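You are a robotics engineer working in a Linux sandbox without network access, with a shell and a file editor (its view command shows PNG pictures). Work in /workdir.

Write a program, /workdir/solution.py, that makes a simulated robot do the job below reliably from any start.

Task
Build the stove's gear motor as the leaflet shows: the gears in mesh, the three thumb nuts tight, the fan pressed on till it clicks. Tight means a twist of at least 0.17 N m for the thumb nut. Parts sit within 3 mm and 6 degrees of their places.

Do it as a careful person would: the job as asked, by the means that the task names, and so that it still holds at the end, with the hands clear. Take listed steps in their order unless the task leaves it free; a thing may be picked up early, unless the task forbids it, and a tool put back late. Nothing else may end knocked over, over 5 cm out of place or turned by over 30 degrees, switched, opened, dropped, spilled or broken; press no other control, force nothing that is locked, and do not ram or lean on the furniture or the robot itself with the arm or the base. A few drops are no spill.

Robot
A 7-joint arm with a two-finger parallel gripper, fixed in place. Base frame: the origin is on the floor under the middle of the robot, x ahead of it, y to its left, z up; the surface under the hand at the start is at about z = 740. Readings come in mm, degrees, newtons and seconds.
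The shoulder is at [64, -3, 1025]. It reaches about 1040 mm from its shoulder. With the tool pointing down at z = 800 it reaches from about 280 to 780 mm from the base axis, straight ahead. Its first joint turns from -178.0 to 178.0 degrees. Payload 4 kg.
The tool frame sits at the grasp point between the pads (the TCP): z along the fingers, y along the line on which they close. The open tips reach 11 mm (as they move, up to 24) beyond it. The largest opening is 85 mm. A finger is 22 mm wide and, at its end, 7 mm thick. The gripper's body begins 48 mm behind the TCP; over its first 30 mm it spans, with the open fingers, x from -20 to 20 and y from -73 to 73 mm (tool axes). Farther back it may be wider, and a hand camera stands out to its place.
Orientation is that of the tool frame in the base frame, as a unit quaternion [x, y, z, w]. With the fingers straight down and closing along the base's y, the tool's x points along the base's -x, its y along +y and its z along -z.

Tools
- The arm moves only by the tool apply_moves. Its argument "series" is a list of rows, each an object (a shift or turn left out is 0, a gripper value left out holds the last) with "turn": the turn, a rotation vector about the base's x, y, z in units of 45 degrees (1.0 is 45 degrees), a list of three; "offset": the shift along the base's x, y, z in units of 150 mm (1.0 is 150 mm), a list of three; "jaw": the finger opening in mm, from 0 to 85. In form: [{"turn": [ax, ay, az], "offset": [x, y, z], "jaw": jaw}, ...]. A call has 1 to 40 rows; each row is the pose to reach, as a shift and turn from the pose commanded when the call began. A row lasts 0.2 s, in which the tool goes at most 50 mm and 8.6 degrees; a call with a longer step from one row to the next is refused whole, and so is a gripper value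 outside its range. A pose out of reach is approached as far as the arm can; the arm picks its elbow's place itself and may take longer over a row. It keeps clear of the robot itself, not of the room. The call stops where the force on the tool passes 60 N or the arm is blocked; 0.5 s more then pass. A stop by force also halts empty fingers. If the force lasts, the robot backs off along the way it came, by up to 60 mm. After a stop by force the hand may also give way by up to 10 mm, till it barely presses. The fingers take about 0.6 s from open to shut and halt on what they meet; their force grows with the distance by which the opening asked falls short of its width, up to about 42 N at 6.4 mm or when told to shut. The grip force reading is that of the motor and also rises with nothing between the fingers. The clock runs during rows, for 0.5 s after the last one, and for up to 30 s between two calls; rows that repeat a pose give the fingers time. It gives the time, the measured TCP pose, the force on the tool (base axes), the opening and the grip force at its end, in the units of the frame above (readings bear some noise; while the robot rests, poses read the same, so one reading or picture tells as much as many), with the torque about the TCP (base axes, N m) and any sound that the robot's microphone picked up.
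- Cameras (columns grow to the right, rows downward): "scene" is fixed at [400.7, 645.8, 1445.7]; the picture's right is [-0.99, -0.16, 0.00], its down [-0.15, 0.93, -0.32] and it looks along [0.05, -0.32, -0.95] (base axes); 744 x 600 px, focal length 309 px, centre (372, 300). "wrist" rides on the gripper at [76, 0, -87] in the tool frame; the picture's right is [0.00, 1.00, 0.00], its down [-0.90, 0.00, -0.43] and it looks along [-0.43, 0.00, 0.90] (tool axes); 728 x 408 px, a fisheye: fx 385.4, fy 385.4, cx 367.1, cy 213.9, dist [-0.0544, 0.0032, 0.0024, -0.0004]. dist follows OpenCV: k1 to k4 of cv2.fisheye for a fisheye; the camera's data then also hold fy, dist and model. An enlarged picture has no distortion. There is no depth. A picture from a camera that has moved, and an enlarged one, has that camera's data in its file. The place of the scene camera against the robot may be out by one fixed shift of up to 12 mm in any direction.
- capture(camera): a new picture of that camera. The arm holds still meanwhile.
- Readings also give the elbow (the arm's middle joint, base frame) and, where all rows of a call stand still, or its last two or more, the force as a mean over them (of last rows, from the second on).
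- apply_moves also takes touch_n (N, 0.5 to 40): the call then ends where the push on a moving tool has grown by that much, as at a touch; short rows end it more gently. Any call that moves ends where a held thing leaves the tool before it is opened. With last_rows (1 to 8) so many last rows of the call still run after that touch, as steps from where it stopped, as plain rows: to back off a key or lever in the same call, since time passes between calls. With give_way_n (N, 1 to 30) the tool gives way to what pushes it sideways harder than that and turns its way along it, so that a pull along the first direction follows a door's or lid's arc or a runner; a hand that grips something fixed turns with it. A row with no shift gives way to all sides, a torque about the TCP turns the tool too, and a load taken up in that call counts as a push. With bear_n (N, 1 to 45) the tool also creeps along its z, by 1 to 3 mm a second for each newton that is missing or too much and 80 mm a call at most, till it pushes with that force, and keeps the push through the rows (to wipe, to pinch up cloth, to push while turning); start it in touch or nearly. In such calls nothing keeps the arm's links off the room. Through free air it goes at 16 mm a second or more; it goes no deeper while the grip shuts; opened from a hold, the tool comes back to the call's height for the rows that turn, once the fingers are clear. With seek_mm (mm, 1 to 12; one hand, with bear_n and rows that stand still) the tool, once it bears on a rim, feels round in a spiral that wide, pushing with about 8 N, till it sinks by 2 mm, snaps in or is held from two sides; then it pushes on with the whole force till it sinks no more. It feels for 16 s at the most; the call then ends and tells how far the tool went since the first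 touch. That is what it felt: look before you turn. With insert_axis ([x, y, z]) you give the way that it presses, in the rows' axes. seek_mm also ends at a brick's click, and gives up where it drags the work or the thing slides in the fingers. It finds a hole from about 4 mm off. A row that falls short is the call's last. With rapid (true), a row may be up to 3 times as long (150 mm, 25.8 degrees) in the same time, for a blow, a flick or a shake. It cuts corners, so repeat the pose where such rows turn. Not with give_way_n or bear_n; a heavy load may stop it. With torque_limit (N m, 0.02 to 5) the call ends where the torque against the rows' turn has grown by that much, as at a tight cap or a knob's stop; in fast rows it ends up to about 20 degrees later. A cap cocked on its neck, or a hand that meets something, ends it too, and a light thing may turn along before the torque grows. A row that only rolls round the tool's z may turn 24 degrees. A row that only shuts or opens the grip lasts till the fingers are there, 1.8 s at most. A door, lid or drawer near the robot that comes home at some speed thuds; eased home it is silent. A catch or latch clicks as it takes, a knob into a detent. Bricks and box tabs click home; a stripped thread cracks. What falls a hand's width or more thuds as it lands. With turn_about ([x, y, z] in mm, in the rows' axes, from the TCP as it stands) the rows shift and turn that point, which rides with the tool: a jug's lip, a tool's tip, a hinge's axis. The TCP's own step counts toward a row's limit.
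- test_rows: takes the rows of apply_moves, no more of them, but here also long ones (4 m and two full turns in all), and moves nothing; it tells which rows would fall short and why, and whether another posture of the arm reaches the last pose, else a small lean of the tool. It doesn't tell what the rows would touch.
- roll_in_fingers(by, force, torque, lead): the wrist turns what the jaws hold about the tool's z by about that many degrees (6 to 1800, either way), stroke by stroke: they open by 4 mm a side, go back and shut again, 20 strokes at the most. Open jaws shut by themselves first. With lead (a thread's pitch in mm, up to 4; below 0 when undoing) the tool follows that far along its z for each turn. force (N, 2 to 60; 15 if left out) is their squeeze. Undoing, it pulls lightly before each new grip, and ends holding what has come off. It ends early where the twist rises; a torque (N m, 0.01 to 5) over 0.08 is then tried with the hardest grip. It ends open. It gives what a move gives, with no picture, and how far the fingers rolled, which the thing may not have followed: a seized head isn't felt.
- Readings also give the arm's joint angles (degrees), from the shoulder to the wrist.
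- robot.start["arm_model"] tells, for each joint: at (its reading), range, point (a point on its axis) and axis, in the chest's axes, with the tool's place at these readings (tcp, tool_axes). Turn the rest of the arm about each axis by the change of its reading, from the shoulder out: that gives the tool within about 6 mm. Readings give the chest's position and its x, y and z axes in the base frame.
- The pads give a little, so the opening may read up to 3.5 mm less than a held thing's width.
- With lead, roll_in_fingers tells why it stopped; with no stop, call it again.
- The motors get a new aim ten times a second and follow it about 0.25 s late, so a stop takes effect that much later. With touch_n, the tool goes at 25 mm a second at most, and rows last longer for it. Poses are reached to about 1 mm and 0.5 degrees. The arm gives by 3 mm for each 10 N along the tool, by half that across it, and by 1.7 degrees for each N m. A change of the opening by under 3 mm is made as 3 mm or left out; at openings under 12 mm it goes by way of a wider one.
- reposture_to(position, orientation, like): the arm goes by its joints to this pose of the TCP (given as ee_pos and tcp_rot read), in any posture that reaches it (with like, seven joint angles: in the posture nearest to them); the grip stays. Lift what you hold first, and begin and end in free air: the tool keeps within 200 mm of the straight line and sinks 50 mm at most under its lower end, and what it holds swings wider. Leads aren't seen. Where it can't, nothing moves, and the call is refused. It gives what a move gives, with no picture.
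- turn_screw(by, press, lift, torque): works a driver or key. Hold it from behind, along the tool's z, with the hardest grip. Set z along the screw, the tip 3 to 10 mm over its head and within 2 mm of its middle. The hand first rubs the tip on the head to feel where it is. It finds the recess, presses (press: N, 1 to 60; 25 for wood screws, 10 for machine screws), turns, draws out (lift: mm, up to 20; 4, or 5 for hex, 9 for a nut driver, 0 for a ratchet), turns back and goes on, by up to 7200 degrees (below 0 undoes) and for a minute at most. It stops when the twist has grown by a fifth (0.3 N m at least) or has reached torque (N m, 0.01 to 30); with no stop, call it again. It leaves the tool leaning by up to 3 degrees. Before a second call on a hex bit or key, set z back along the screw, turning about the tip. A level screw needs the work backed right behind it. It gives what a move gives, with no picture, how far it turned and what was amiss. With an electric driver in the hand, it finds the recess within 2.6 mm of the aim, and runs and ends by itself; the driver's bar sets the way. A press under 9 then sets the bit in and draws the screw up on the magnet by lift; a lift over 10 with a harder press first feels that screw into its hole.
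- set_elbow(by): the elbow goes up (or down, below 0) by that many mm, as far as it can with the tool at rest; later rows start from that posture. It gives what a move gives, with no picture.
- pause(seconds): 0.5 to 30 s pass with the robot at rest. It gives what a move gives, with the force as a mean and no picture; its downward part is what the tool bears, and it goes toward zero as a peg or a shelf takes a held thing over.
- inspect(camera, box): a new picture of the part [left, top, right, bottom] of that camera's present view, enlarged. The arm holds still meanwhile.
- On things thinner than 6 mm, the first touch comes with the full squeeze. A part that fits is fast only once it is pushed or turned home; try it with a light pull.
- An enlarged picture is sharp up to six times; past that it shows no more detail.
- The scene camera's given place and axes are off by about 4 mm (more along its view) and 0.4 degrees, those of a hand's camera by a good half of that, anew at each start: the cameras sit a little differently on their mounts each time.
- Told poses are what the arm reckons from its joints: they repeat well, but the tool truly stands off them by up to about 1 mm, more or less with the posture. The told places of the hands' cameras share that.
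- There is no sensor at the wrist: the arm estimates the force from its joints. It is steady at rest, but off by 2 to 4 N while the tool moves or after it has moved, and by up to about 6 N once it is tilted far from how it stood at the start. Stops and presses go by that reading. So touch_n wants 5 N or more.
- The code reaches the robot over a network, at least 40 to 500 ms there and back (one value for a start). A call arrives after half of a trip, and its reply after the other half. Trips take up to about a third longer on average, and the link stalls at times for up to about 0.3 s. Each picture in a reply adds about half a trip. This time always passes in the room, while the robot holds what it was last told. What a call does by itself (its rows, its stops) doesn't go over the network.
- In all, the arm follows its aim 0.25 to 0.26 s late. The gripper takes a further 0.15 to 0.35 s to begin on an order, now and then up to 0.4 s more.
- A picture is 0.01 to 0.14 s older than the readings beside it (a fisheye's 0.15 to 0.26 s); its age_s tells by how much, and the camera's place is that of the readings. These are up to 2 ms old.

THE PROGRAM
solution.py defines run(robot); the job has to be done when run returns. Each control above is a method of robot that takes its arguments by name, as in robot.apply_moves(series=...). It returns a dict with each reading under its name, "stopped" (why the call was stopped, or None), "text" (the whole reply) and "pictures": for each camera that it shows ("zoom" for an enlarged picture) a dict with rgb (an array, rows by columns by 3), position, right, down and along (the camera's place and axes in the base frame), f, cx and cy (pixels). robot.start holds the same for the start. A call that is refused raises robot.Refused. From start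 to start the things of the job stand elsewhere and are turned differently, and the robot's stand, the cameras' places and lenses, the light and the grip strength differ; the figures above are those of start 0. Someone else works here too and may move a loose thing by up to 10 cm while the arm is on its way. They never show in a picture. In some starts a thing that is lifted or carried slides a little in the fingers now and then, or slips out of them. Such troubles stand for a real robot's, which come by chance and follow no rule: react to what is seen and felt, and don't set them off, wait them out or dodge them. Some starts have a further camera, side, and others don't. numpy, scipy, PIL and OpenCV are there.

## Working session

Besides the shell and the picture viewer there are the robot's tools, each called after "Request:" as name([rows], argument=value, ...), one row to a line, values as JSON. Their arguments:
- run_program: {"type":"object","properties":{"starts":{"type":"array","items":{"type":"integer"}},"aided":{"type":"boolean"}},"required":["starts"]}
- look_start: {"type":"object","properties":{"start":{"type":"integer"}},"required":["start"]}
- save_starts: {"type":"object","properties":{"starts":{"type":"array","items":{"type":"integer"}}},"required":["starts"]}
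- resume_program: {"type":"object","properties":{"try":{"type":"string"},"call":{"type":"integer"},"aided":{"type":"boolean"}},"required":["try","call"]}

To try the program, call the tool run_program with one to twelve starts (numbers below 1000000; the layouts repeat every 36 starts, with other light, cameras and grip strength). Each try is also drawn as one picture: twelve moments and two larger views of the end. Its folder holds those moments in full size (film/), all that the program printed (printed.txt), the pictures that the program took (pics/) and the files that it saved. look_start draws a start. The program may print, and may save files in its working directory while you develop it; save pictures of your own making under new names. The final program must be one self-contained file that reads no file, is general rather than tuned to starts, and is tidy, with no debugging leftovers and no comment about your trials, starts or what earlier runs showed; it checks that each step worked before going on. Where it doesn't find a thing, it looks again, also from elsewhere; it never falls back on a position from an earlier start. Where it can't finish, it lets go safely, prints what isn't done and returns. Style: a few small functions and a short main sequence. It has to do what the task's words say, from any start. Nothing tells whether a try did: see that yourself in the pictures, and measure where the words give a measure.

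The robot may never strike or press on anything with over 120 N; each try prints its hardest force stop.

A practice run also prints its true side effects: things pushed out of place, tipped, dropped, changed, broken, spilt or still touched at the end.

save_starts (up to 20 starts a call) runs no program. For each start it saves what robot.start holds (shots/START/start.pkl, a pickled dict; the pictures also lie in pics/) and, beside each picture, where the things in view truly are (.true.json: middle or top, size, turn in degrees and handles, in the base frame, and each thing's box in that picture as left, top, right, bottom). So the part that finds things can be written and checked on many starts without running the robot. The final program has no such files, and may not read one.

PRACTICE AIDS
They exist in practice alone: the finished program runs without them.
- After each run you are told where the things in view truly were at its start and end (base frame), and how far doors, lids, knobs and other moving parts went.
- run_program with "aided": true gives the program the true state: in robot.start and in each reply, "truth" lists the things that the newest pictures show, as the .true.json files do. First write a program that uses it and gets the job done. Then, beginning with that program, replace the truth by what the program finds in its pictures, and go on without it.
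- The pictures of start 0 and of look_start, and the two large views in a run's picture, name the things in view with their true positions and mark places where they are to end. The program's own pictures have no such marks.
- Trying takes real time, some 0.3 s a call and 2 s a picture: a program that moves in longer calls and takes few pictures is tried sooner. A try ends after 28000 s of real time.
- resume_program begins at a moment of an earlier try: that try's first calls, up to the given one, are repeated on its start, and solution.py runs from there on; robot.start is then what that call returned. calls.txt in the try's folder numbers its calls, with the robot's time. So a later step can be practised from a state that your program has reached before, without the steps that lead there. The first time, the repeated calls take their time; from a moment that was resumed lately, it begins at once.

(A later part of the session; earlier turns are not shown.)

View /workdir/view/m208.png

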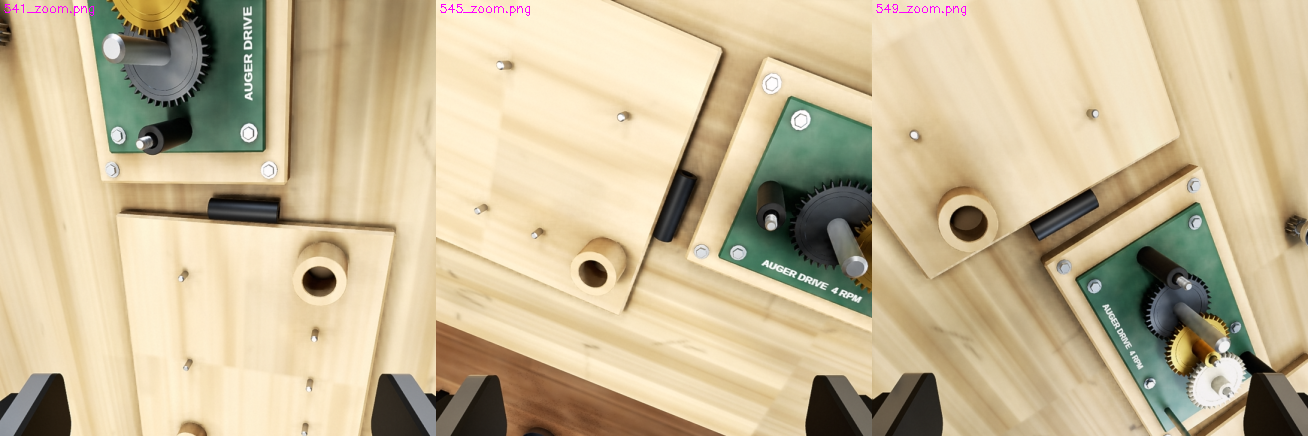

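```bash
cd /workdir; cat src/70_plan.py; sed -n 1,160p src/30_models.py
```

```text
# ---------------------------------------------------------------- planning grips

SPARE = 8  # how much wider than a part the fingers open


class Grip:
    """A way to hold a part: the tool's pose in the part's frame and the width between the pads.

    The hand leans about the line on which the pads close, and is canted and set aside across it.
    Canted by 90 degrees, it takes the part by its ends.
    """

    def __init__(self, point, azimuth, width, depth, lean=0, cant=0, aside=0, cost=0):
        self.point = np.array(point, float)  #dev
        self.lean, self.cant, self.aside = lean, cant, aside
        self.axis, self.width = heading(azimuth + 90), width + abs(cant) % 90 / 10
        self.cost = cost + abs(lean) / 20 + 0.2 * (lean > 0) + abs(cant) / 5 + abs(aside) / 3
        self.tool = (shift(*point) @ turn(Z * azimuth) @ turn(Y * lean) @ turn(X * cant) @ TOOL_DOWN
                     @ shift(aside, 0, depth - finger_tip(width)))
        self.hand = gripper(self.width + 1, self.width + SPARE)


@functools.lru_cache
def grips(kind):
    """The grips that the part's own shape allows, the best first."""
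    ways = [(0, 0), (0, -6), (0, 6)] + [(cant, 0) for cant in (-10, 10, -20, 20) if kind is BRIDGE]
    found = [Grip(point, azimuth, width, depth, lean, cant, aside, 1.2 * rank + 0.5 * shallow)
             for rank, (point, azimuths, width, depths) in enumerate(HOLDS[kind]) for azimuth in azimuths
             for shallow, depth in enumerate(depths) for lean in np.arange(-180, 180, 7.5) for cant, aside in ways]
    found += [Grip(kind.middle, 0, np.ptp(kind.shape.hull[:, 2]), depth, cant=cant)
              for depth in (4, 0) for cant in (-90, 90) if kind in (BUSH, SLEEVE, NUT)]
    aloft = shift(0, 0, 2 * TABLE)
    return sorted((grip for grip in found if clearance(grip.hand, aloft @ grip.tool, [(kind.shape, aloft)]) > 0.2),
                  key=lambda grip: grip.cost)


def turnings(kind, pose, flips=False):
    """The poses of a part that are all one to the fingers and to its seat."""
    if kind.period >= 180:
        return [pose @ turn(Z * yaw) for yaw in range(0, 360, kind.period)]
    if tilt(pose) > 3:
        pose = pose @ turn(Z * bearing(pose[2, :3]))
    poses = [pose @ turn(Z * yaw) for yaw in range(0, 360, 15)]
    return poses + [kind.flipped(pose) for pose in poses if flips]


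def standoff(kind, pose, grip):
    """The shift of the tool, back from its grip, that takes the fingertips clear above the part."""
    tool = pose @ grip.tool
    overlap = carry(pose, kind.shape.hull)[:, 2].max() - carry(tool, (0, 0, finger_tip(grip.width)))[2]
    return shift(0, 0, -np.clip((overlap + 14) / -tool[2, 2], 25, 55))


def way_out(tool):
    """Where the open hand draws back to: along its fingers, but level if they lie so flat that they could lift the part."""
    back = -tool[:3, 2]
    return moved(tool, 32 * (back if back[2] > 0.6 else unit(back * (1, 1, 0))))


def within_reach(*poses):
    return all(posture(pose) is not None for pose in poses)


def likeness(a, b):
    """1 for the same pose, fading to 0 as they get 40 mm or 90 degrees apart."""
    return max(0, 1 - np.linalg.norm(a[:3, 3] - b[:3, 3]) / 40 - np.linalg.norm(turn_between(a, b)) / 90)


class Mover:
    """Plans for moving one part."""

    def __init__(self, bench, part):
        self.bench, self.part, self.things = bench, part, bench.things(part)
        sources = turnings(part.kind, part.pose, part.kind.flips)
        self.take = functools.cache(lambda grip: self.best_tool(grip, sources, 35, taking=True))

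    def best_tool(self, grip, poses, rise, taking=False):
        """The cost and the tool pose of the easiest way to have that grip on the part at one of the poses."""
        options, best, least_gap = [], (np.inf, None), 1.0 if taking else 0.3
        for pose in poses:
            tool = pose @ grip.tool
            slope, sideways, far = 180 - tilt(tool), abs(tool[2, 1]), np.linalg.norm(tool[:3, 3] - self.part.middle)
            if (slope < 72 and sideways < 0.55 and within_reach(tool, moved(tool, Z * rise))
                    and within_reach(tool @ standoff(self.part.kind, pose, grip))):
                stale = 2 * sum(likeness(tool, tried) for tried in self.bench.tried)
                options.append((slope / 40 + 3 * sideways + abs(posture(tool)[6]) / 200 + far / 300 + stale, tool))
        for cost, tool in sorted(options, key=lambda option: option[0]):
            if cost < best[0] and carry(tool, grip.hand.hull)[:, 2].min() > TABLE + least_gap:
                gap = clearance(grip.hand, tool, self.things)
                if gap > least_gap and (taking or clearance(grip.hand, way_out(tool), self.things) > least_gap):
                    best = min(best, (cost + max(0, 4 - gap) / 3, tool), key=lambda option: option[0])
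        return best

    def plan(self, targets, rise):
        """The best grip, with the tool's poses at both ends, for taking the part to one of targets(grip); or None."""
        least, best = np.inf, None
        for grip in grips(self.part.kind):
            poses = grip.cost < least and targets(grip)
            if poses and grip.cost + self.take(grip)[0] < least:
                cost, end = self.best_tool(grip, poses, rise)
                if grip.cost + self.take(grip)[0] + cost < least:
                    least, best = grip.cost + self.take(grip)[0] + cost, (grip, self.take(grip)[1], end)
        return best

    def to_seat(self, step):
        seats = turnings(step.kind, self.bench.base @ shift(*step.seat))
        return self.plan(lambda grip: seats if step.allows(grip) else [], step.drop + 16)

    def to_rest(self):
        """A plan for setting the part down in a free place: as nearly upright as the hand can get it, else as it lies."""
        kind, spots = self.part.kind, self.bench.free_spots(self.part)

        @functools.cache
        def placed(rotvec, fall):
            centred = turn(rotvec) @ shift(*-kind.middle)
            standing = moved(centred, -Z * carry(centred, kind.shape.hull)[:, 2].min())
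            poses = [shift(*spot) @ turn(Z * yaw) @ standing for spot in spots for yaw in range(0, 360, 30)]
            return [moved(pose, Z * fall) for pose in poses if clearance(kind.shape, moved(pose, Z * 4), self.things) > 3]

        def righted(left, fall):
            return lambda grip: left <= abs(grip.lean) < left + 70 and placed(tuple(grip.axis * -np.sign(grip.lean) * left), fall)

        def as_it_lies(grip):
            tool = self.take(grip)[1]
            return tool is not None and placed(tuple(turn_between(grip.tool, tool).round(3)), 0)

        tilts = [0] + [left for left in (7.5, *range(15, 180, 15)) if left < tilt(self.part.pose) - 25]
        landings = sorted(itertools.product(tilts, (0, 3, 7)), key=lambda landing: landing[0] + 4 * landing[1])
        ways = [righted(*landing) for landing in landings] + [as_it_lies]
        return next(filter(None, (self.plan(way, 60) for way in ways)), None)

    def slides(self):
        """The shifts that the part could be pushed by, those first that bring it into the open and within easy reach."""
        def drawback(by):
            end = self.part.middle + by
            room = min(shape.distance(carry(inverse(pose), [end + Z * 35]))[0] for shape, pose in self.things)
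            return max(np.linalg.norm((end - SHOULDER)[:2]), 700) - 2 * min(room, 80) - np.linalg.norm(by) / 10

        def free(by):
            return clearance(self.part.kind.shape, moved(self.part.pose, by + Z * 3), self.things) > 0

        lanes = [list(itertools.takewhile(free, np.outer(range(10, 80, 10), heading(azimuth)))) for azimuth in range(0, 360, 15)]
        return sorted((min(lane[1:], key=drawback) for lane in lanes if len(lane) > 1), key=drawback)

    def to_push(self):
        """The path, down behind the part and on, by which the shut fingertips can push it somewhere better; or None."""
        hand, hull = gripper(0), carry(self.part.pose, self.part.kind.shape.hull)
        leans = sorted(itertools.product(range(-60, 61, 20), repeat=2), key=np.linalg.norm)
        for by, lean, twist in itertools.product(self.slides(), leans, range(0, 360, 90)):
            tool, way = turn(Z * bearing(by)) @ turn((*lean, 0)) @ turn(Z * twist) @ TOOL_DOWN, unit(by)
            tips = carry(tool, hand.hull[hand.hull[:, 2] > finger_tip(0) - 9])
            tips += (offset := self.part.middle - tips.mean(0))
            behind, above = (hull @ way).min() - (tips @ way).max() - 3, hull[:, 2].min() - tips[:, 2].min() + 3
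            tool = moved(tool, offset + way * behind + Z * above)
            path = [tool @ shift(0, 0, -45), tool, moved(tool, by + 3 * way)]
            if (within_reach(*path, path[2] @ shift(0, 0, -45))
                    and all(clearance(hand, pose, self.bench.things()) > 1 for pose in path[:2])
                    and all(clearance(hand, between(*path[1:], share), self.things) > 1.5 for share in np.linspace(1, 0, 10))):
                return path
        return None

# ---------------------------------------------------------------- the things

class Kind:
    """A kind of part, in a frame with z along its axis and the origin at its foot.

    period is the turn about z after which it looks the same (0 if round); tint tells which colours it may have
    at the points of its flesh; sketch, how its outline is simplified for a rough search.
    """

    def __init__(self, name, spec, tint, flesh, period=0, flips=False, sketch=None):
        self.name, self.tint, self.flesh, self.period, self.flips = name, tint, np.array(flesh, float), period, flips
        self.shape = Shape(**spec)
        self.middle = (self.shape.low + self.shape.high) / 2 * ((1, 1, 1) if period == 360 else Z)
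        self.size = 2 * np.linalg.norm(self.shape.hull - self.middle, axis=1).max()
        self.sketch = Shape(**{**spec, **(sketch or {})}, pitch=self.size / 14)

    def attitudes(self, most_tilt, step=15):
        """Turns that cover the ways in which it may lie."""
        return [turn(heading(azimuth) * lean) @ turn(Z * yaw)
                for lean in range(0, min(most_tilt, 90 if self.flips else 180) + 1, step)
                for azimuth in np.linspace(0, 360, max(1, round(360 * np.sin(np.radians(lean)) / step)), endpoint=False)
                for yaw in range(0, max(int(self.period), 1), 10)]

    def flipped(self, pose):
        return pose @ shift(*2 * self.middle) @ turn(X * 180)

    def phases(self, pose):
        """The pose, and for a gear also the one half a tooth on."""
        return [pose, pose @ turn(Z * self.period / 2)] if 0 < self.period < 20 else [pose]

    def apart(self, a, b):
        """About how far (mm) its surface lies apart in the two poses."""
        lean = angle(a[:3, 2], b[:3, 2])
        spin = self.period and abs((angle_about(a[:3, 0], b[:3, 0], a[:3, 2]) + self.period / 2) % self.period - self.period / 2)
        turned = (min(lean, 180 - lean) if self.flips else lean) + spin
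        return np.linalg.norm(carry(a, self.middle) - carry(b, self.middle)) + np.radians(turned) * self.size / 2


def circle(radius, z, n=12):
    return [heading(a) * radius + Z * z for a in np.arange(n) * 360 / n]


def gear(name, tint, flesh, teeth, root, face, hub, top, end, pinion):
    """A toothed wheel with a hub above its face, whose end shows a ring (radius, z), and a pinion or stub below."""
    under = face - 6.5
    flanks = [carry(turn(Z * a), [(root + 0.3, 0.8 * side, z), (root + 3.3, 0.35 * side, z + inward)])
              for a in np.arange(teeth) * 360 / teeth for side in (-1, 1) for z, inward in ((face - 0.5, -0.2), (under + 0.4, 0.2))]
    rings = [(0, 0, root, face - 0.5), (0, 0, root, under + 0.5), (0, 0, *end), (0, 0, hub, 0), (0, 0, end[0] - 0.2, 0)]
    cores = [(0, 0, root - 0.3, under + 0.2, face - 0.2), (0, 0, hub - 0.3, 0, under + 0.2)]
    spec = dict(rods=[(0, 0, hub, face, top)], cores=[*cores, (0, 0, root + 3.5, under + 0.7, face - 1.2)], paths=flanks,
                rings=rings, fringes=[(0, 0, root + 3.5, under, face), (0, 0, pinion, 0, under)])
    sketch = dict(paths=(), cores=cores, rings=[*rings[:1], *rings[2:], (0, 0, root + 1.5, under + 2)])
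    return Kind(name, spec, tint, flesh, 360 / teeth, sketch=sketch)


def black(r, g, b):
    return (np.maximum(r, b) < 105) | (r < 150) & (b > r)


def blue(r, g, b):
    return b > 1.15 * r + 5


def red(r, g, b):
    return (r > 1.5 * g) & (g < 1.35 * b + 15)


def grey(r, g, b):
    return (r < 1.15 * b + 5) & (g < 1.2 * r + 8)


def green(r, g, b):
    return (g + 6 > 1.08 * (r + 6)) & (g > b)


def wooden(r, g, b):
    return (r > g) & (g + 6 > 1.05 * (b + 6)) | (r > 244)


def golden(r, g, b):
    return (b < 0.45 * r) | (g > 0.94 * r) & (b < 0.75 * r)


POSTS, MOTOR = (36.2, 72.45), 105.7
STUDS = [(-44, 0, 66.7), (MOTOR, 44, 102), (MOTOR, -44, 102)]

BUSH = Kind("bush", dict(rods=[(0, 0, 9, 0, 7.6), (0, 0, 11.9, 7.6, 14)], rings=[(0, 0, 7.05, 14.45), (0, 0, 6.3, 0)]),
            golden, circle(9.5, 14) + circle(7.5, 0))
OUTPUT = gear("output gear", grey, circle(16, 17) + [Z * z for z in range(30, 80, 10)], 36, 24.9, 19.6, 6, 78.6, (4.2, 80.4), 6)
BRASS = gear("brass gear", golden, circle(16, 14), 36, 25, 15.8, 7, 35.3, (3.7, 35.6), 10.4)
NYLON = gear("nylon gear", grey, circle(15, 13), 34, 23.7, 14.6, 6.9, 26, (3.3, 26.3), 10.4)
SLEEVE = Kind("sleeve", dict(rods=[(0, 0, 7.9, 0.2, 50.3)], rings=[(0, 0, 4.3, 50.6), (0, 0, 4.3, -0.1)]),
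              black, [p for z in range(5, 50, 10) for p in circle(4, z, 4)], flips=True)
TOP = Kind("top plate", dict(
    blocks=[(-56, 89.1, -17, 17, 0, 7.4), (89.1, 129.65, -54.8, 54.8, 0, 7.4),
            (89.1, 129.65, 17.45, 25.6, 7.4, 13.75), (89.1, 129.65, -25.6, -17.45, 7.4, 13.75)],
    rods=[(MOTOR, y, 2.25, 13.75, 20) for y in (-21.8, 21.8)],
    rings=[*[(x, y, 3.4, 7.5) for x, y, _ in STUDS], *[(x, 0, 3.4, 7.5) for x in POSTS], (0, 0, 6.4, 7.5), (MOTOR, 0, 11, 7.5)]),
    grey, [(x, y, 8) for x in range(-40, 90, 20) for y in (-10, 10)] + [(x, y, 8) for x in (95, 120) for y in (-40, 40)], 360)
ROTOR = Kind("rotor", dict(
    rods=[(0, 0, 2.96, 70.1, 78.45), (0, 0, 3.96, 52.9, 70.1), (0, 0, 13, 34.6, 51.55), (0, 0, 13, 28.2, 31.7)],
    cores=[(0, 0, 11, 31.7, 34.6), (0, 0, 10.3, 20.8, 28.2), (0, 0, 4.5, 0, 20.8)], fringes=[(0, 0, 9, 0, 9)],
    rings=[(0, 0, 11.8, 52.9), (0, 0, 13, 36.8), (0, 0, 1.95, 79.4), (0, 0, 10.3, 20.8)]),
    grey, circle(8, 50, 6) + circle(8, 38, 6) + circle(8, 26, 6) + [Z * 4, Z * 60])
COIL = Kind("coil", dict(
    blocks=[(-18.95, 19.9, -28.9, 28.9, 0.2, 17.7), (19.9, 40.7, 17.15, 28.9, 0.2, 17.7), (19.9, 40.7, -28.9, -17.15, 0.2, 17.7),
            (22, 48, 15.35, 17.15, -4.7, 23.3), (22, 48, -17.15, -15.35, -4.7, 23.3)],
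    cores=[(35, y, 10, -2, 21) for y in (-6, 6)], rings=[(0, 0, 14, 17.8), (0, 21.6, 3.15, 17.8), (0, -21.6, 3.15, 17.8)]),
    black, [(x, y, z) for x in (-12, 12, 32) for y in (-23, 23) for z in (4, 15)], 360)
BRIDGE = Kind("bridge", dict(blocks=[(-9.9, 9.9, -52.85, 52.85, 26.8, 34.3)],
                             rods=[(0, 44, 8.95, 0, 26.8), (0, -44, 8.95, 0, 26.8), (0, 0, 8.15, 34.3, 38.2)],
                             rings=[(0, 44, 3.6, 34.35), (0, -44, 3.6, 34.35), (0, 0, 4.9, 38.45)]),
              blue, [(x, y, 31) for x in (-6, 6) for y in (-48, -32, -18, 18, 32, 48)] + [(0, 44, 10), (0, -44, 10)], 180)
NUT = Kind("nut", dict(rods=[(0, 0, 8, 0, 5), (0, 0, 12.45, 5, 14.1)], rings=[(0, 0, 3.35, 14.3), (0, 0, 3.5, 0)]),
           golden, circle(9, 14) + circle(9, 7))
FAN = Kind("fan", dict(rods=[(0, 0, 8, 10.5, 18.6)], cores=[(0, 0, 7, 0, 10.5)],
                       rings=[(0, 0, 7, 19.8)], fringes=[(0, 0, 23.3, 0.5, 7.3)],
                       paths=[carry(turn(Z * a), [(6.5, -1.85, 2), (22.5, -8.3, 0.8), (22.4, 8.7, 6.9), (6.5, 2.1, 7)])
                              for a in range(0, 360, 60)]), red, circle(17, 4, 6) + circle(4, 18, 4), 60)

BOARD, PLATE = TABLE + 12, TABLE + 24
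LEVELS = TABLE, BOARD, PLATE
BASE = Shape(
    rods=[(0, 0, 12.85, 0, 7.45), (POSTS[0], 0, 5.9, 0, 13.75), (POSTS[1], 0, 5.9, 0, 22.75), (POSTS[0], 0, 2.92, 13.75, 55.5),
          (POSTS[1], 0, 2.92, 22.75, 55.5), *[(x, y, 2.92, 0, top - 1.5) for x, y, top in STUDS]],
    blocks=[(-58, 131.9, -56, 56, -4.5, -1.8)], fringes=[(x, y, 3, 0, top) for x, y, top in STUDS],
    rings=[(0, 0, 9.45, 7.45), *[(x, y, 5.55, 1) for x in (-46, 66) for y in (-46, 46)]], pitch=2)
BASE_MIDDLE = 37.0
PLINTH = Shape(blocks=[(-80, 154, -70, 70, -24, -6), (-57, 131, -55, 55, -6, 0)],
               fringes=[(x, y, 6, 0, 4) for x in (-46, 66) for y in (-46, 46)], pitch=3)
PEG_BOARD = Shape(
    blocks=[(-129.5, 129.5, -104, 104, -12, 0)],
    rods=[(-85, 47.8, 13.9, 0, 14.5), (101.8, -58, 17.9, 0, 29.5), (-99.5, -58, 5, 0, 8), (-0.5, 47.8, 2.2, 0, 12),
          (85, 47.8, 2.2, 0, 12), *[(x, -58, 2.2, 0, 12) for x in (-50, -2, 46)]],
    rings=[(-85, 47.8, 6.5, 14.5), (101.8, -58, 10.9, 29.5)], pitch=2.5)
PARTS_BOARD = Shape(
    blocks=[(-139, 139, -139.5, 139.5, -12, 0), (-121, -76, -44, -36, 0, 8), (-121, -76, -88, -80, 0, 8),
            (-102.5, -93, 48, 100, 0, 12)],
    rods=[(-6.4, y, 2.2, 0, 12) for y in (-18, -106)], pitch=2.5)
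LEAFLET = Shape(blocks=[(-205, 205, 0, 3, 0, 300)], pitch=3)
LEAFLET_LEAN = turn(X * -28)

# Where the pads may take each kind: the point between them, the azimuths of the hand, the width, how far the tips pass it.
HOLDS = {
    BUSH: [((0, 0, 11), [0], 24, (6, 2.5, 1)), ((0, 0, 3.7), [0], 18, (5, 2.5))],
    OUTPUT: [*[((0, 0, z), [0], 12, (14, 5)) for z in (45, 60)], ((0, 0, 16.4), [0], 57, (8, 4))],
    BRASS: [((0, 0, 27), [0], 14, (8, 4)), ((0, 0, 12.5), [0], 57, (8, 4))],
    NYLON: [((0, 0, 21.5), [0], 14, (4.5, 2.5)), ((0, 0, 11.5), [0], 54.5, (8, 4))],
    SLEEVE: [((0, 0, z), [0], 16, (7, 4)) for z in (42, 30)],
    TOP: [((66, 0, 3.7), [0, 180], 34, (6.7, 3.7, 2, 0)),
          *[((109.4, y, 3.7), [90, 270], 40.6, (6.7, 3.7, 2, 0)) for y in (-42, 42)]],
    ROTOR: [((0, 0, 43), [0], 26, (8, 4)), ((0, 0, 62), [0], 8, (6, 3)), ((0, 0, 15), [0], 9, (6, 3))],
    COIL: [((22, 0, 9), [0, 180], 58, (7, 4)), *[((10.9, y, 9), [90, 270], 59.7, (2.5, -3)) for y in (-26, 26)]],
    BRIDGE: [((0, 0, 30.5), [90, 270], 20, (5, 3)), *[((0, 44, z), [0, 180], 18, (4, 2)) for z in (11, 7)]],
    NUT: [((0, 0, 9.7), [0], 25, (6, 3, 1))],
    FAN: [((0, 0, 15), [0], 16, (5, 2.5)), ((0, 0, 4), [0], 46.6, (6, 2.5))],
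}
```

```bash
cd /workdir; sed -n 1,300p src/80_job.py
```

```text
# ---------------------------------------------------------------- the bench

class Part:
    """A part, its pose, the pictures in which it was found there and how well it fitted them."""

    def __init__(self, kind, pose, views=(), share=1.0, weight=0.0):
        self.kind, self.pose, self.views, self.share, self.weight = kind, pose, list(views), share, weight

    @property
    def middle(self):
        return carry(self.pose, self.kind.middle)

    @property
    def doubtful(self):
        """Whether it has been seen only from afar, and fitted badly or does not stand upright."""
        far = all(np.linalg.norm(view.eye - self.middle) > 350 for view in self.views)
        return far and (self.share < SURE + 0.04 or tilt(self.pose) > 12)


class Bench:
    """What is known to stand where.

    For the present step, tried lists the tool poses that have reached for a part;
    shunned, the things (shape, pose, margin) beside which no part is to be set down.
    """

    def __init__(self, base):
        self.base, self.front, self.slant = base, 0, 0
        self.fixtures, self.loose, self.fitted, self.tried, self.shunned = [], [], [], [], []

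    def parts(self, but=None):
        return [(part.kind.shape, part.pose) for part in self.fitted + self.loose if part is not but]

    def things(self, but=None):
        return [(BASE, self.base), (PLINTH, self.base), *self.fixtures, *self.parts(but)]

    def missing(self):
        kinds = [step.kind for step in STEPS]
        for part in self.fitted + self.loose:
            kinds.remove(part.kind)
        return kinds

    def admits(self, kind, pose):
        """Whether a part could rest at that pose. Shapes have no holes, so it may seem to cut into what is built."""
        rivals = [part for part in self.loose + self.fitted if part in self.loose or part.kind is kind]
        return (all(np.linalg.norm(part.middle - carry(pose, kind.middle)) > 9 for part in rivals)
                and clearance(kind.shape, pose, [(part.kind.shape, part.pose) for part in rivals]) > -4
                and -10 < clearance(kind.shape, pose, self.things()) < 4)

    def grid(self):
        """Points all over the table, about as high as the parts' middles."""
        return carry(self.base, lattice((-620, 700), (8 - self.front, 330), 2)) * (1, 1, 0) + Z * (TABLE + 16)

    def before_leaflet(self, points):
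        local = carry(LEAFLET_LEAN @ inverse(self.fixtures[-1][1]), points)
        return (abs(local[..., 0]) > 235 + 0.4 * local[..., 1]) | (local[..., 1] < -8)

    def free_spots(self, part):
        """Roomy level places within easy reach, and not far from the part."""
        flat = carry(self.base, lattice((-420, 500), (70 - self.front, 130), 20)).reshape(-1, 3) * (1, 1, 0)
        flat = flat[abs(np.linalg.norm(flat[:, :2] - SHOULDER[:2], axis=1) - 500) < 140]
        for shape, pose, margin in self.shunned:
            flat = flat[shape.distance(carry(inverse(pose), flat + Z * BOARD)) > part.kind.size / 2 + margin]
        radius, spots = min(part.kind.size / 2 + 8, 70), []
        ring, disc = np.array(circle(radius, 0)), np.vstack([circle(r, 0, 1 + int(r / 2)) for r in np.arange(0, radius, 12)])

        def room(points):
            return np.min([shape.distance(carry(inverse(pose), points)) for shape, pose in self.things(part)], 0)

        for level in (TABLE, BOARD):
            rims = (flat[:, None] + ring + Z * level).reshape(-1, 3)
            clear = room(rims + Z * 3).reshape(len(flat), -1).min(1) > 2
            borne = (room(rims - Z).reshape(len(flat), -1).max(1) < 0) | (level == TABLE)
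            spots += [(-min(room(spot[None] + Z * 60)[0], 80), *spot) for spot in flat[clear & borne] + Z * level
                      if room(disc + spot + Z * 3).min() > 2]
        best = []
        for _, *spot in sorted(spots, key=lambda s: s[0] + np.linalg.norm(s[1:] - part.middle) / 10):
            if len(best) < 4 and all(np.linalg.norm(np.subtract(spot, other)) > 60 for other in best):
                best.append(spot)
        return best

    def lift_needed(self, jaws, part=None, held=None, ceiling=TABLE + 105):
        """A function that tells how much too low a tool pose is for travelling, with a part held at that pose in it."""
        loads = [(gripper(*map(round, jaws)), np.eye(4))] + ([] if part is None else [(part.kind.shape, held)])
        things = self.things(part)

        def needed(tool):
            lift = max(0, *(ceiling - carry(tool @ at, shape.hull)[:, 2].min() for shape, at in loads))
            while lift < 300 and any(clearance(shape, moved(tool, Z * lift) @ at, things) < 13 for shape, at in loads):
                lift += 8
            return lift
        return needed


def look(arm, bench, point, direction, distance, half, ceiling=TABLE + 105, liking=lambda pose: 0):
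    """A picture of the point from that direction, or from as near to it as the arm can reach."""
    outward, too_low = unit((point - SHOULDER) * (1, 1, 0)), bench.lift_needed((arm.jaw, 85), ceiling=ceiling)
    poses = (pose for back in sorted(np.arange(-1.2, 1.2, 0.1), key=abs)
             for pose in sorted(viewpoints(point, unit(unit(direction) + back * outward), distance),
                                key=lambda pose: abs(posture(pose)[6]) / 400 + pose[2, 2] - liking(pose))[:4])
    for pose in itertools.islice((pose for pose in poses if too_low(pose) == 0), 2):
        with contextlib.suppress(Trouble):
            arm.travel(pose, too_low, 85)
            return [arm.picture(point, half)]
    return []


def unfold(arm, azimuth):
    """Brings the arm, elbow up, into the posture that all later moves start from."""
    home = moved(turn(Z * azimuth) @ TOOL_DOWN, SHOULDER * (1, 1, 0) + heading(azimuth) * 430 + Z * 1040)
    with contextlib.suppress(Trouble):
        arm.call("reposture_to", position=home[:3, 3].tolist(), like=posture(home).tolist(),
                 orientation=Rotation.from_matrix(home[:3, :3]).as_quat().tolist())


def find_base(arm):
    """Finds the base, by the scene camera or else by looking round, and on it the hand camera's seat."""
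    score, spotted = spot_base(View(arm.robot.start["pictures"]["scene"]))
    guesses = [spotted] * 2 * int(score > 0.2) + [turn(Z * azimuth) @ shift(560, 0, PLATE) for azimuth in (0, 40, 80, -40, -80)]
    unfold(arm, bearing(guesses[0][:3, 3] - SHOULDER))
    for guess in guesses:
        for overview in look(arm, Bench(guess), guess[:3, 3], Z, 420, 220, TABLE + 200):
            score, rough = spot_base(overview)
            if score > 0.45:
                middle, azimuth = carry(rough, (BASE_MIDDLE, 0, 30)), bearing(rough[:3, 3] - SHOULDER)
                views = [view for round_by, elevation in ((0, 72), (100, 55), (-100, 55), (165, 50))
                         for view in look(arm, Bench(rough), middle, heading(azimuth + round_by, elevation), 305, 115, TABLE + 170)]
                base, mount = calibrate(views, rough)
                note('cal', views)  #dev
                log('cal', score, base[:3, 3], mount[:3, 3], Fit(views, BASE, base, base, [0.01] * 6).shares)  #dev
                if Fit(views, BASE, base, base, [0.01] * 6).share > 0.6:
                    arm.mount = mount
                    return Bench(base)
    raise Trouble("the base is not to be seen")


def survey(arm, bench):
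    """Pictures of the whole table, each piece from two opposite sides; other sides the next time."""
    along, across = bench.base[:3, 0], bench.base[:3, 1]
    spots = [carry(bench.base, (BASE_MIDDLE + x * way, y, -12))
             for y, way in ((-135, 1), (100, -1)) for x in (-400, -135, 135, 400)]
    aslant = 0.34 * heading(bearing(along) + bench.slant)
    bench.slant += 50
    return [view for spot in spots for side in (-1, 1)
            for view in look(arm, bench, spot, Z + side * aslant, 400, 165, TABLE + 185,
                             lambda pose: 9 * pose[:3, 1] @ along - 9 * abs(pose[:3, 1] @ across))]


def look_round(arm, bench, point, distance):
    """Pictures from three sides of what lies under the point; other sides the next time."""
    over_base = PLINTH.distance(carry(inverse(bench.base), point)[None] * (1, 1, 0))[0] < 30
    spot = np.r_[point[:2], PLATE + 50 if over_base else BOARD]
    bench.slant += 50
    return [view for side in (0, 120, 240)
            for view in look(arm, bench, spot, heading(bench.slant + side, 66), distance, 0.42 * distance, spot[2] + 105)]


def take_stock(bench, views):
    """Brings the list of loose parts into line with the pictures."""
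    note('again', views)  #dev
    for part in list(bench.loose):
        near = [view for view in best_views(views, part.middle) if view.shows(carry(part.pose, part.kind.shape.hull)).all()]
        if len(near) > 1:
            fit = refit(bench, part, near)
            if fit.share < 0.4 or part.kind.apart(fit.pose, part.pose) > 5:
                log(' gone', part.kind.name, fit.share, part.kind.apart(fit.pose, part.pose))  #dev
                bench.loose.remove(part)
    n = len(bench.loose)  #dev
    if len(views) > 1:
        find_parts(bench, views)
    for part in bench.loose[n:]: log(' found', part.kind.name, part.share, 'at', part.middle, 'tilt', tilt(part.pose), truly(part))  #dev


def look_for(arm, bench, kind, point):
    """Looks close by that point, then farther round, then all over the table, till no part of that kind is missing."""
    for distance in (270, 420, None, None):
        if kind in bench.missing():
            take_stock(bench, look_round(arm, bench, point, distance) if distance else survey(arm, bench))


def look_again(arm, bench, part):
    bench.loose.remove(part)
    look_for(arm, bench, part.kind, part.middle)


def settle_doubts(arm, bench):
    for _ in range(10):
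        for part in [part for part in bench.loose if part.doubtful][:1]:
            log(' doubt', part.kind.name)  #dev
            look_again(arm, bench, part)


# ---------------------------------------------------------------- handling

def refit(bench, part, views):
    """The part's fit to the pictures, led by the first; one that stands on a level surface is held to it."""
    views, shape, about = [view.behind(bench.things(part)) for view in views], part.kind.shape, shift(*part.middle)
    first = max((Fit(views[:1], shape, pose, about, (3, 3, 0.7, 3, 3, 4), narrowing(reach))
                 for pose in part.kind.phases(part.pose) for reach in (2, 6)), key=lambda fit: fit.share)
    free = Fit(views, shape, first.pose, about, (2, 2, 1, 3, 3, 3), lead=True)
    level = min(LEVELS, key=lambda z: abs(z - free.pose[2, 3]))
    if tilt(free.pose) > 4 or abs(level - free.pose[2, 3]) > 2.5:
        return free
    upright = stood_up(part.kind, free.pose, level)
    held_to = Fit(views, shape, upright, upright, (3, 3, 0.01, 0.01, 0.01, 3), lead=True)
    return held_to if held_to.share > 0.9 * free.share else free


def pick(arm, bench, part, grip, tool):
    """Takes the part; returns its pose in the tool frame."""
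    kind, opening = part.kind, grip.width + SPARE
    back = standoff(kind, tool @ inverse(grip.tool), grip)
    arm.travel(tool @ back, bench.lift_needed((arm.jaw, opening)), opening)
    view = arm.picture(part.middle, kind.size / 2 + 12)
    shot('pick', view, arm, bench, kind=kind.name, pose=part.pose)  #dev
    fit = refit(bench, part, [view] + part.views)
    log('pick', kind.name, 'grip', grip.point, grip.lean, 'share', fit.shares, 'moved', kind.apart(fit.pose, part.pose), 'tilt', angle(fit.pose[:3, 2], Z), 'z', fit.pose[2, 3])  #dev
    if fit.shares[0] < 0.35:
        raise Trouble(f"the {kind.name} is not where it was")
    if kind.period < 180:
        tool = moved(swing(part.pose[:3, 2], fit.pose[:3, 2]) @ moved(tool, -part.middle), carry(fit.pose, kind.middle))
    else:
        tool = fit.pose @ inverse(part.pose) @ tool
    part.pose, part.views = fit.pose, [view] + part.views[:2]
    if posture(tool) is None or clearance(grip.hand, tool, bench.things(part)) < 0.3:
        raise Trouble(f"the {kind.name} lies otherwise than it seemed")
    arm.go(tool @ back, rest=0)
    if arm.go(tool, mm=5, touch_n=9):
        raise Trouble(f"the fingers met something at the {kind.name}")
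    arm.trim(tool, 0.5)
    held = inverse(arm.pose) @ part.pose
    arm.grip(0)
    if not grip.width - 4.5 < arm.jaw < grip.width + 2.5:
        raise Trouble(f"the fingers missed the {kind.name}")
    return moved(held, Y * ((inverse(tool) @ part.pose)[1, 3] - held[1, 3]))


def bring(arm, bench, part, held, goal, high=False):
    """Carries the part, not too fast and as low as is safe, till the tool is at the goal."""
    ceiling = TABLE + (175 if high else 105 if bench.missing() else 35)
    arm.travel(goal, bench.lift_needed((arm.jaw,), part, held, ceiling), mm=28)


def sight(arm, bench, part, held):
    """The part's pose in the tool frame, and the base's pose, as one picture shows them."""
    kind, tool = part.kind, arm.pose
    middle = carry(tool @ held, kind.middle)
    view = arm.picture(middle - Z * 15, max(65, kind.size / 2 + 10))
    shot('sight', view, arm, bench, kind=kind.name, pose=tool @ held, held=held)  #dev
    pads, spin = tool @ shift(0, 0, finger_tip(arm.jaw) - 6), 0.3 if kind.period >= 180 else 2
    as_taken = Fit([view], kind.shape, tool @ held, pads, (1.5, 1.5, 0.2, 0.3, 0.7, spin))
    slips = [moved(pads @ turn(Y * swung) @ inverse(pads) @ tool @ held, -Z * sunk) for sunk in (0, 2.5, 5) for swung in (0, -4, 4)]
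    slid = max((Fit([view], kind.shape, pose, pads, (2, 1.5, 2, 0.7, 3, spin)) for pose in slips), key=lambda fit: fit.share)
    fit = slid if slid.share > as_taken.share + 0.09 else as_taken
    new = inverse(tool) @ fit.pose
    hosts = [(BASE, bench.base)] + [(other.kind.shape, other.pose) for other in bench.fitted]
    pairs = [(view.behind([(kind.shape, fit.pose)] + [other for other in hosts if other is not host]), host[0]) for host in hosts]
    about = shift(*middle)
    x = adjust(pairs, lambda x: [nudged(about, x) @ inverse(about) @ pose for _, pose in hosts],
               (1, 1, 0.05, 0.001, 0.001, 0.02), (2, 1.5, 1, 0.7, 0.5))
    log(' sight', 'share', as_taken.share, slid.share, 'slid', carry(new, kind.middle) - carry(held, kind.middle), turn_between(held, new), 'host', x[[0, 1, 5]])  #dev
    if fit.share < 0.3:
        raise Trouble(f"the {kind.name} does not show in the fingers")
    return new, nudged(about, x) @ inverse(about) @ bench.base


def let_go(arm):
    arm.grip(arm.jaw + SPARE + 1)
    arm.go(way_out(arm.pose), mm=8)


def set_down(arm, bench, part, held, tool, high=False):
    """Sets the part down, by touch, with the tool at about that pose."""
    bring(arm, bench, part, held, moved(tool, Z * 15), high)
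    low = min(carry(tool @ held, part.kind.shape.hull)[:, 2].min(), carry(tool, gripper(round(arm.jaw)).hull)[:, 2].min())
    arm.go(moved(tool, Z * 7), mm=5, rest=0)
    arm.go(moved(tool, -Z * (low - (TABLE if low < BOARD - 2 else BOARD) + 2)), mm=2, touch_n=7, rest=1)
    part.pose = arm.pose @ held
    log(' set down', part.middle, 'tilt', angle(part.pose[:3, 2], Z), 'off', arm.pose[2, 3] - tool[2, 3], arm.reply['stopped'])  #dev
    let_go(arm)


def seat_for(step, base, pose):
    """The part's seat, turned as nearly as may be like that pose."""
    yaw, period = bearing((inverse(base) @ pose)[:3, 0]), step.kind.period
    return base @ shift(*step.seat) @ turn(Z * (yaw if period < 180 else round(yaw / period) * period))


def insert(arm, bench, part, held, step, tool):
    """Lowers the part onto its seat; returns the base's pose as seen from there."""
    drop = step.drop
    bring(arm, bench, part, held, moved(seat_for(step, bench.base, tool @ held) @ inverse(held), Z * (drop + 13)))
    for last in (False, True):
        held, base = sight(arm, bench, part, held)
        goal = seat_for(step, base, tool @ held) @ inverse(held)
        for up in (9, 5.5, 2.5):
            if arm.go(moved(goal, Z * (drop + up)), mm=3, rest=1, touch_n=9):
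                break
        where(arm, goal, 'above')  #dev
```

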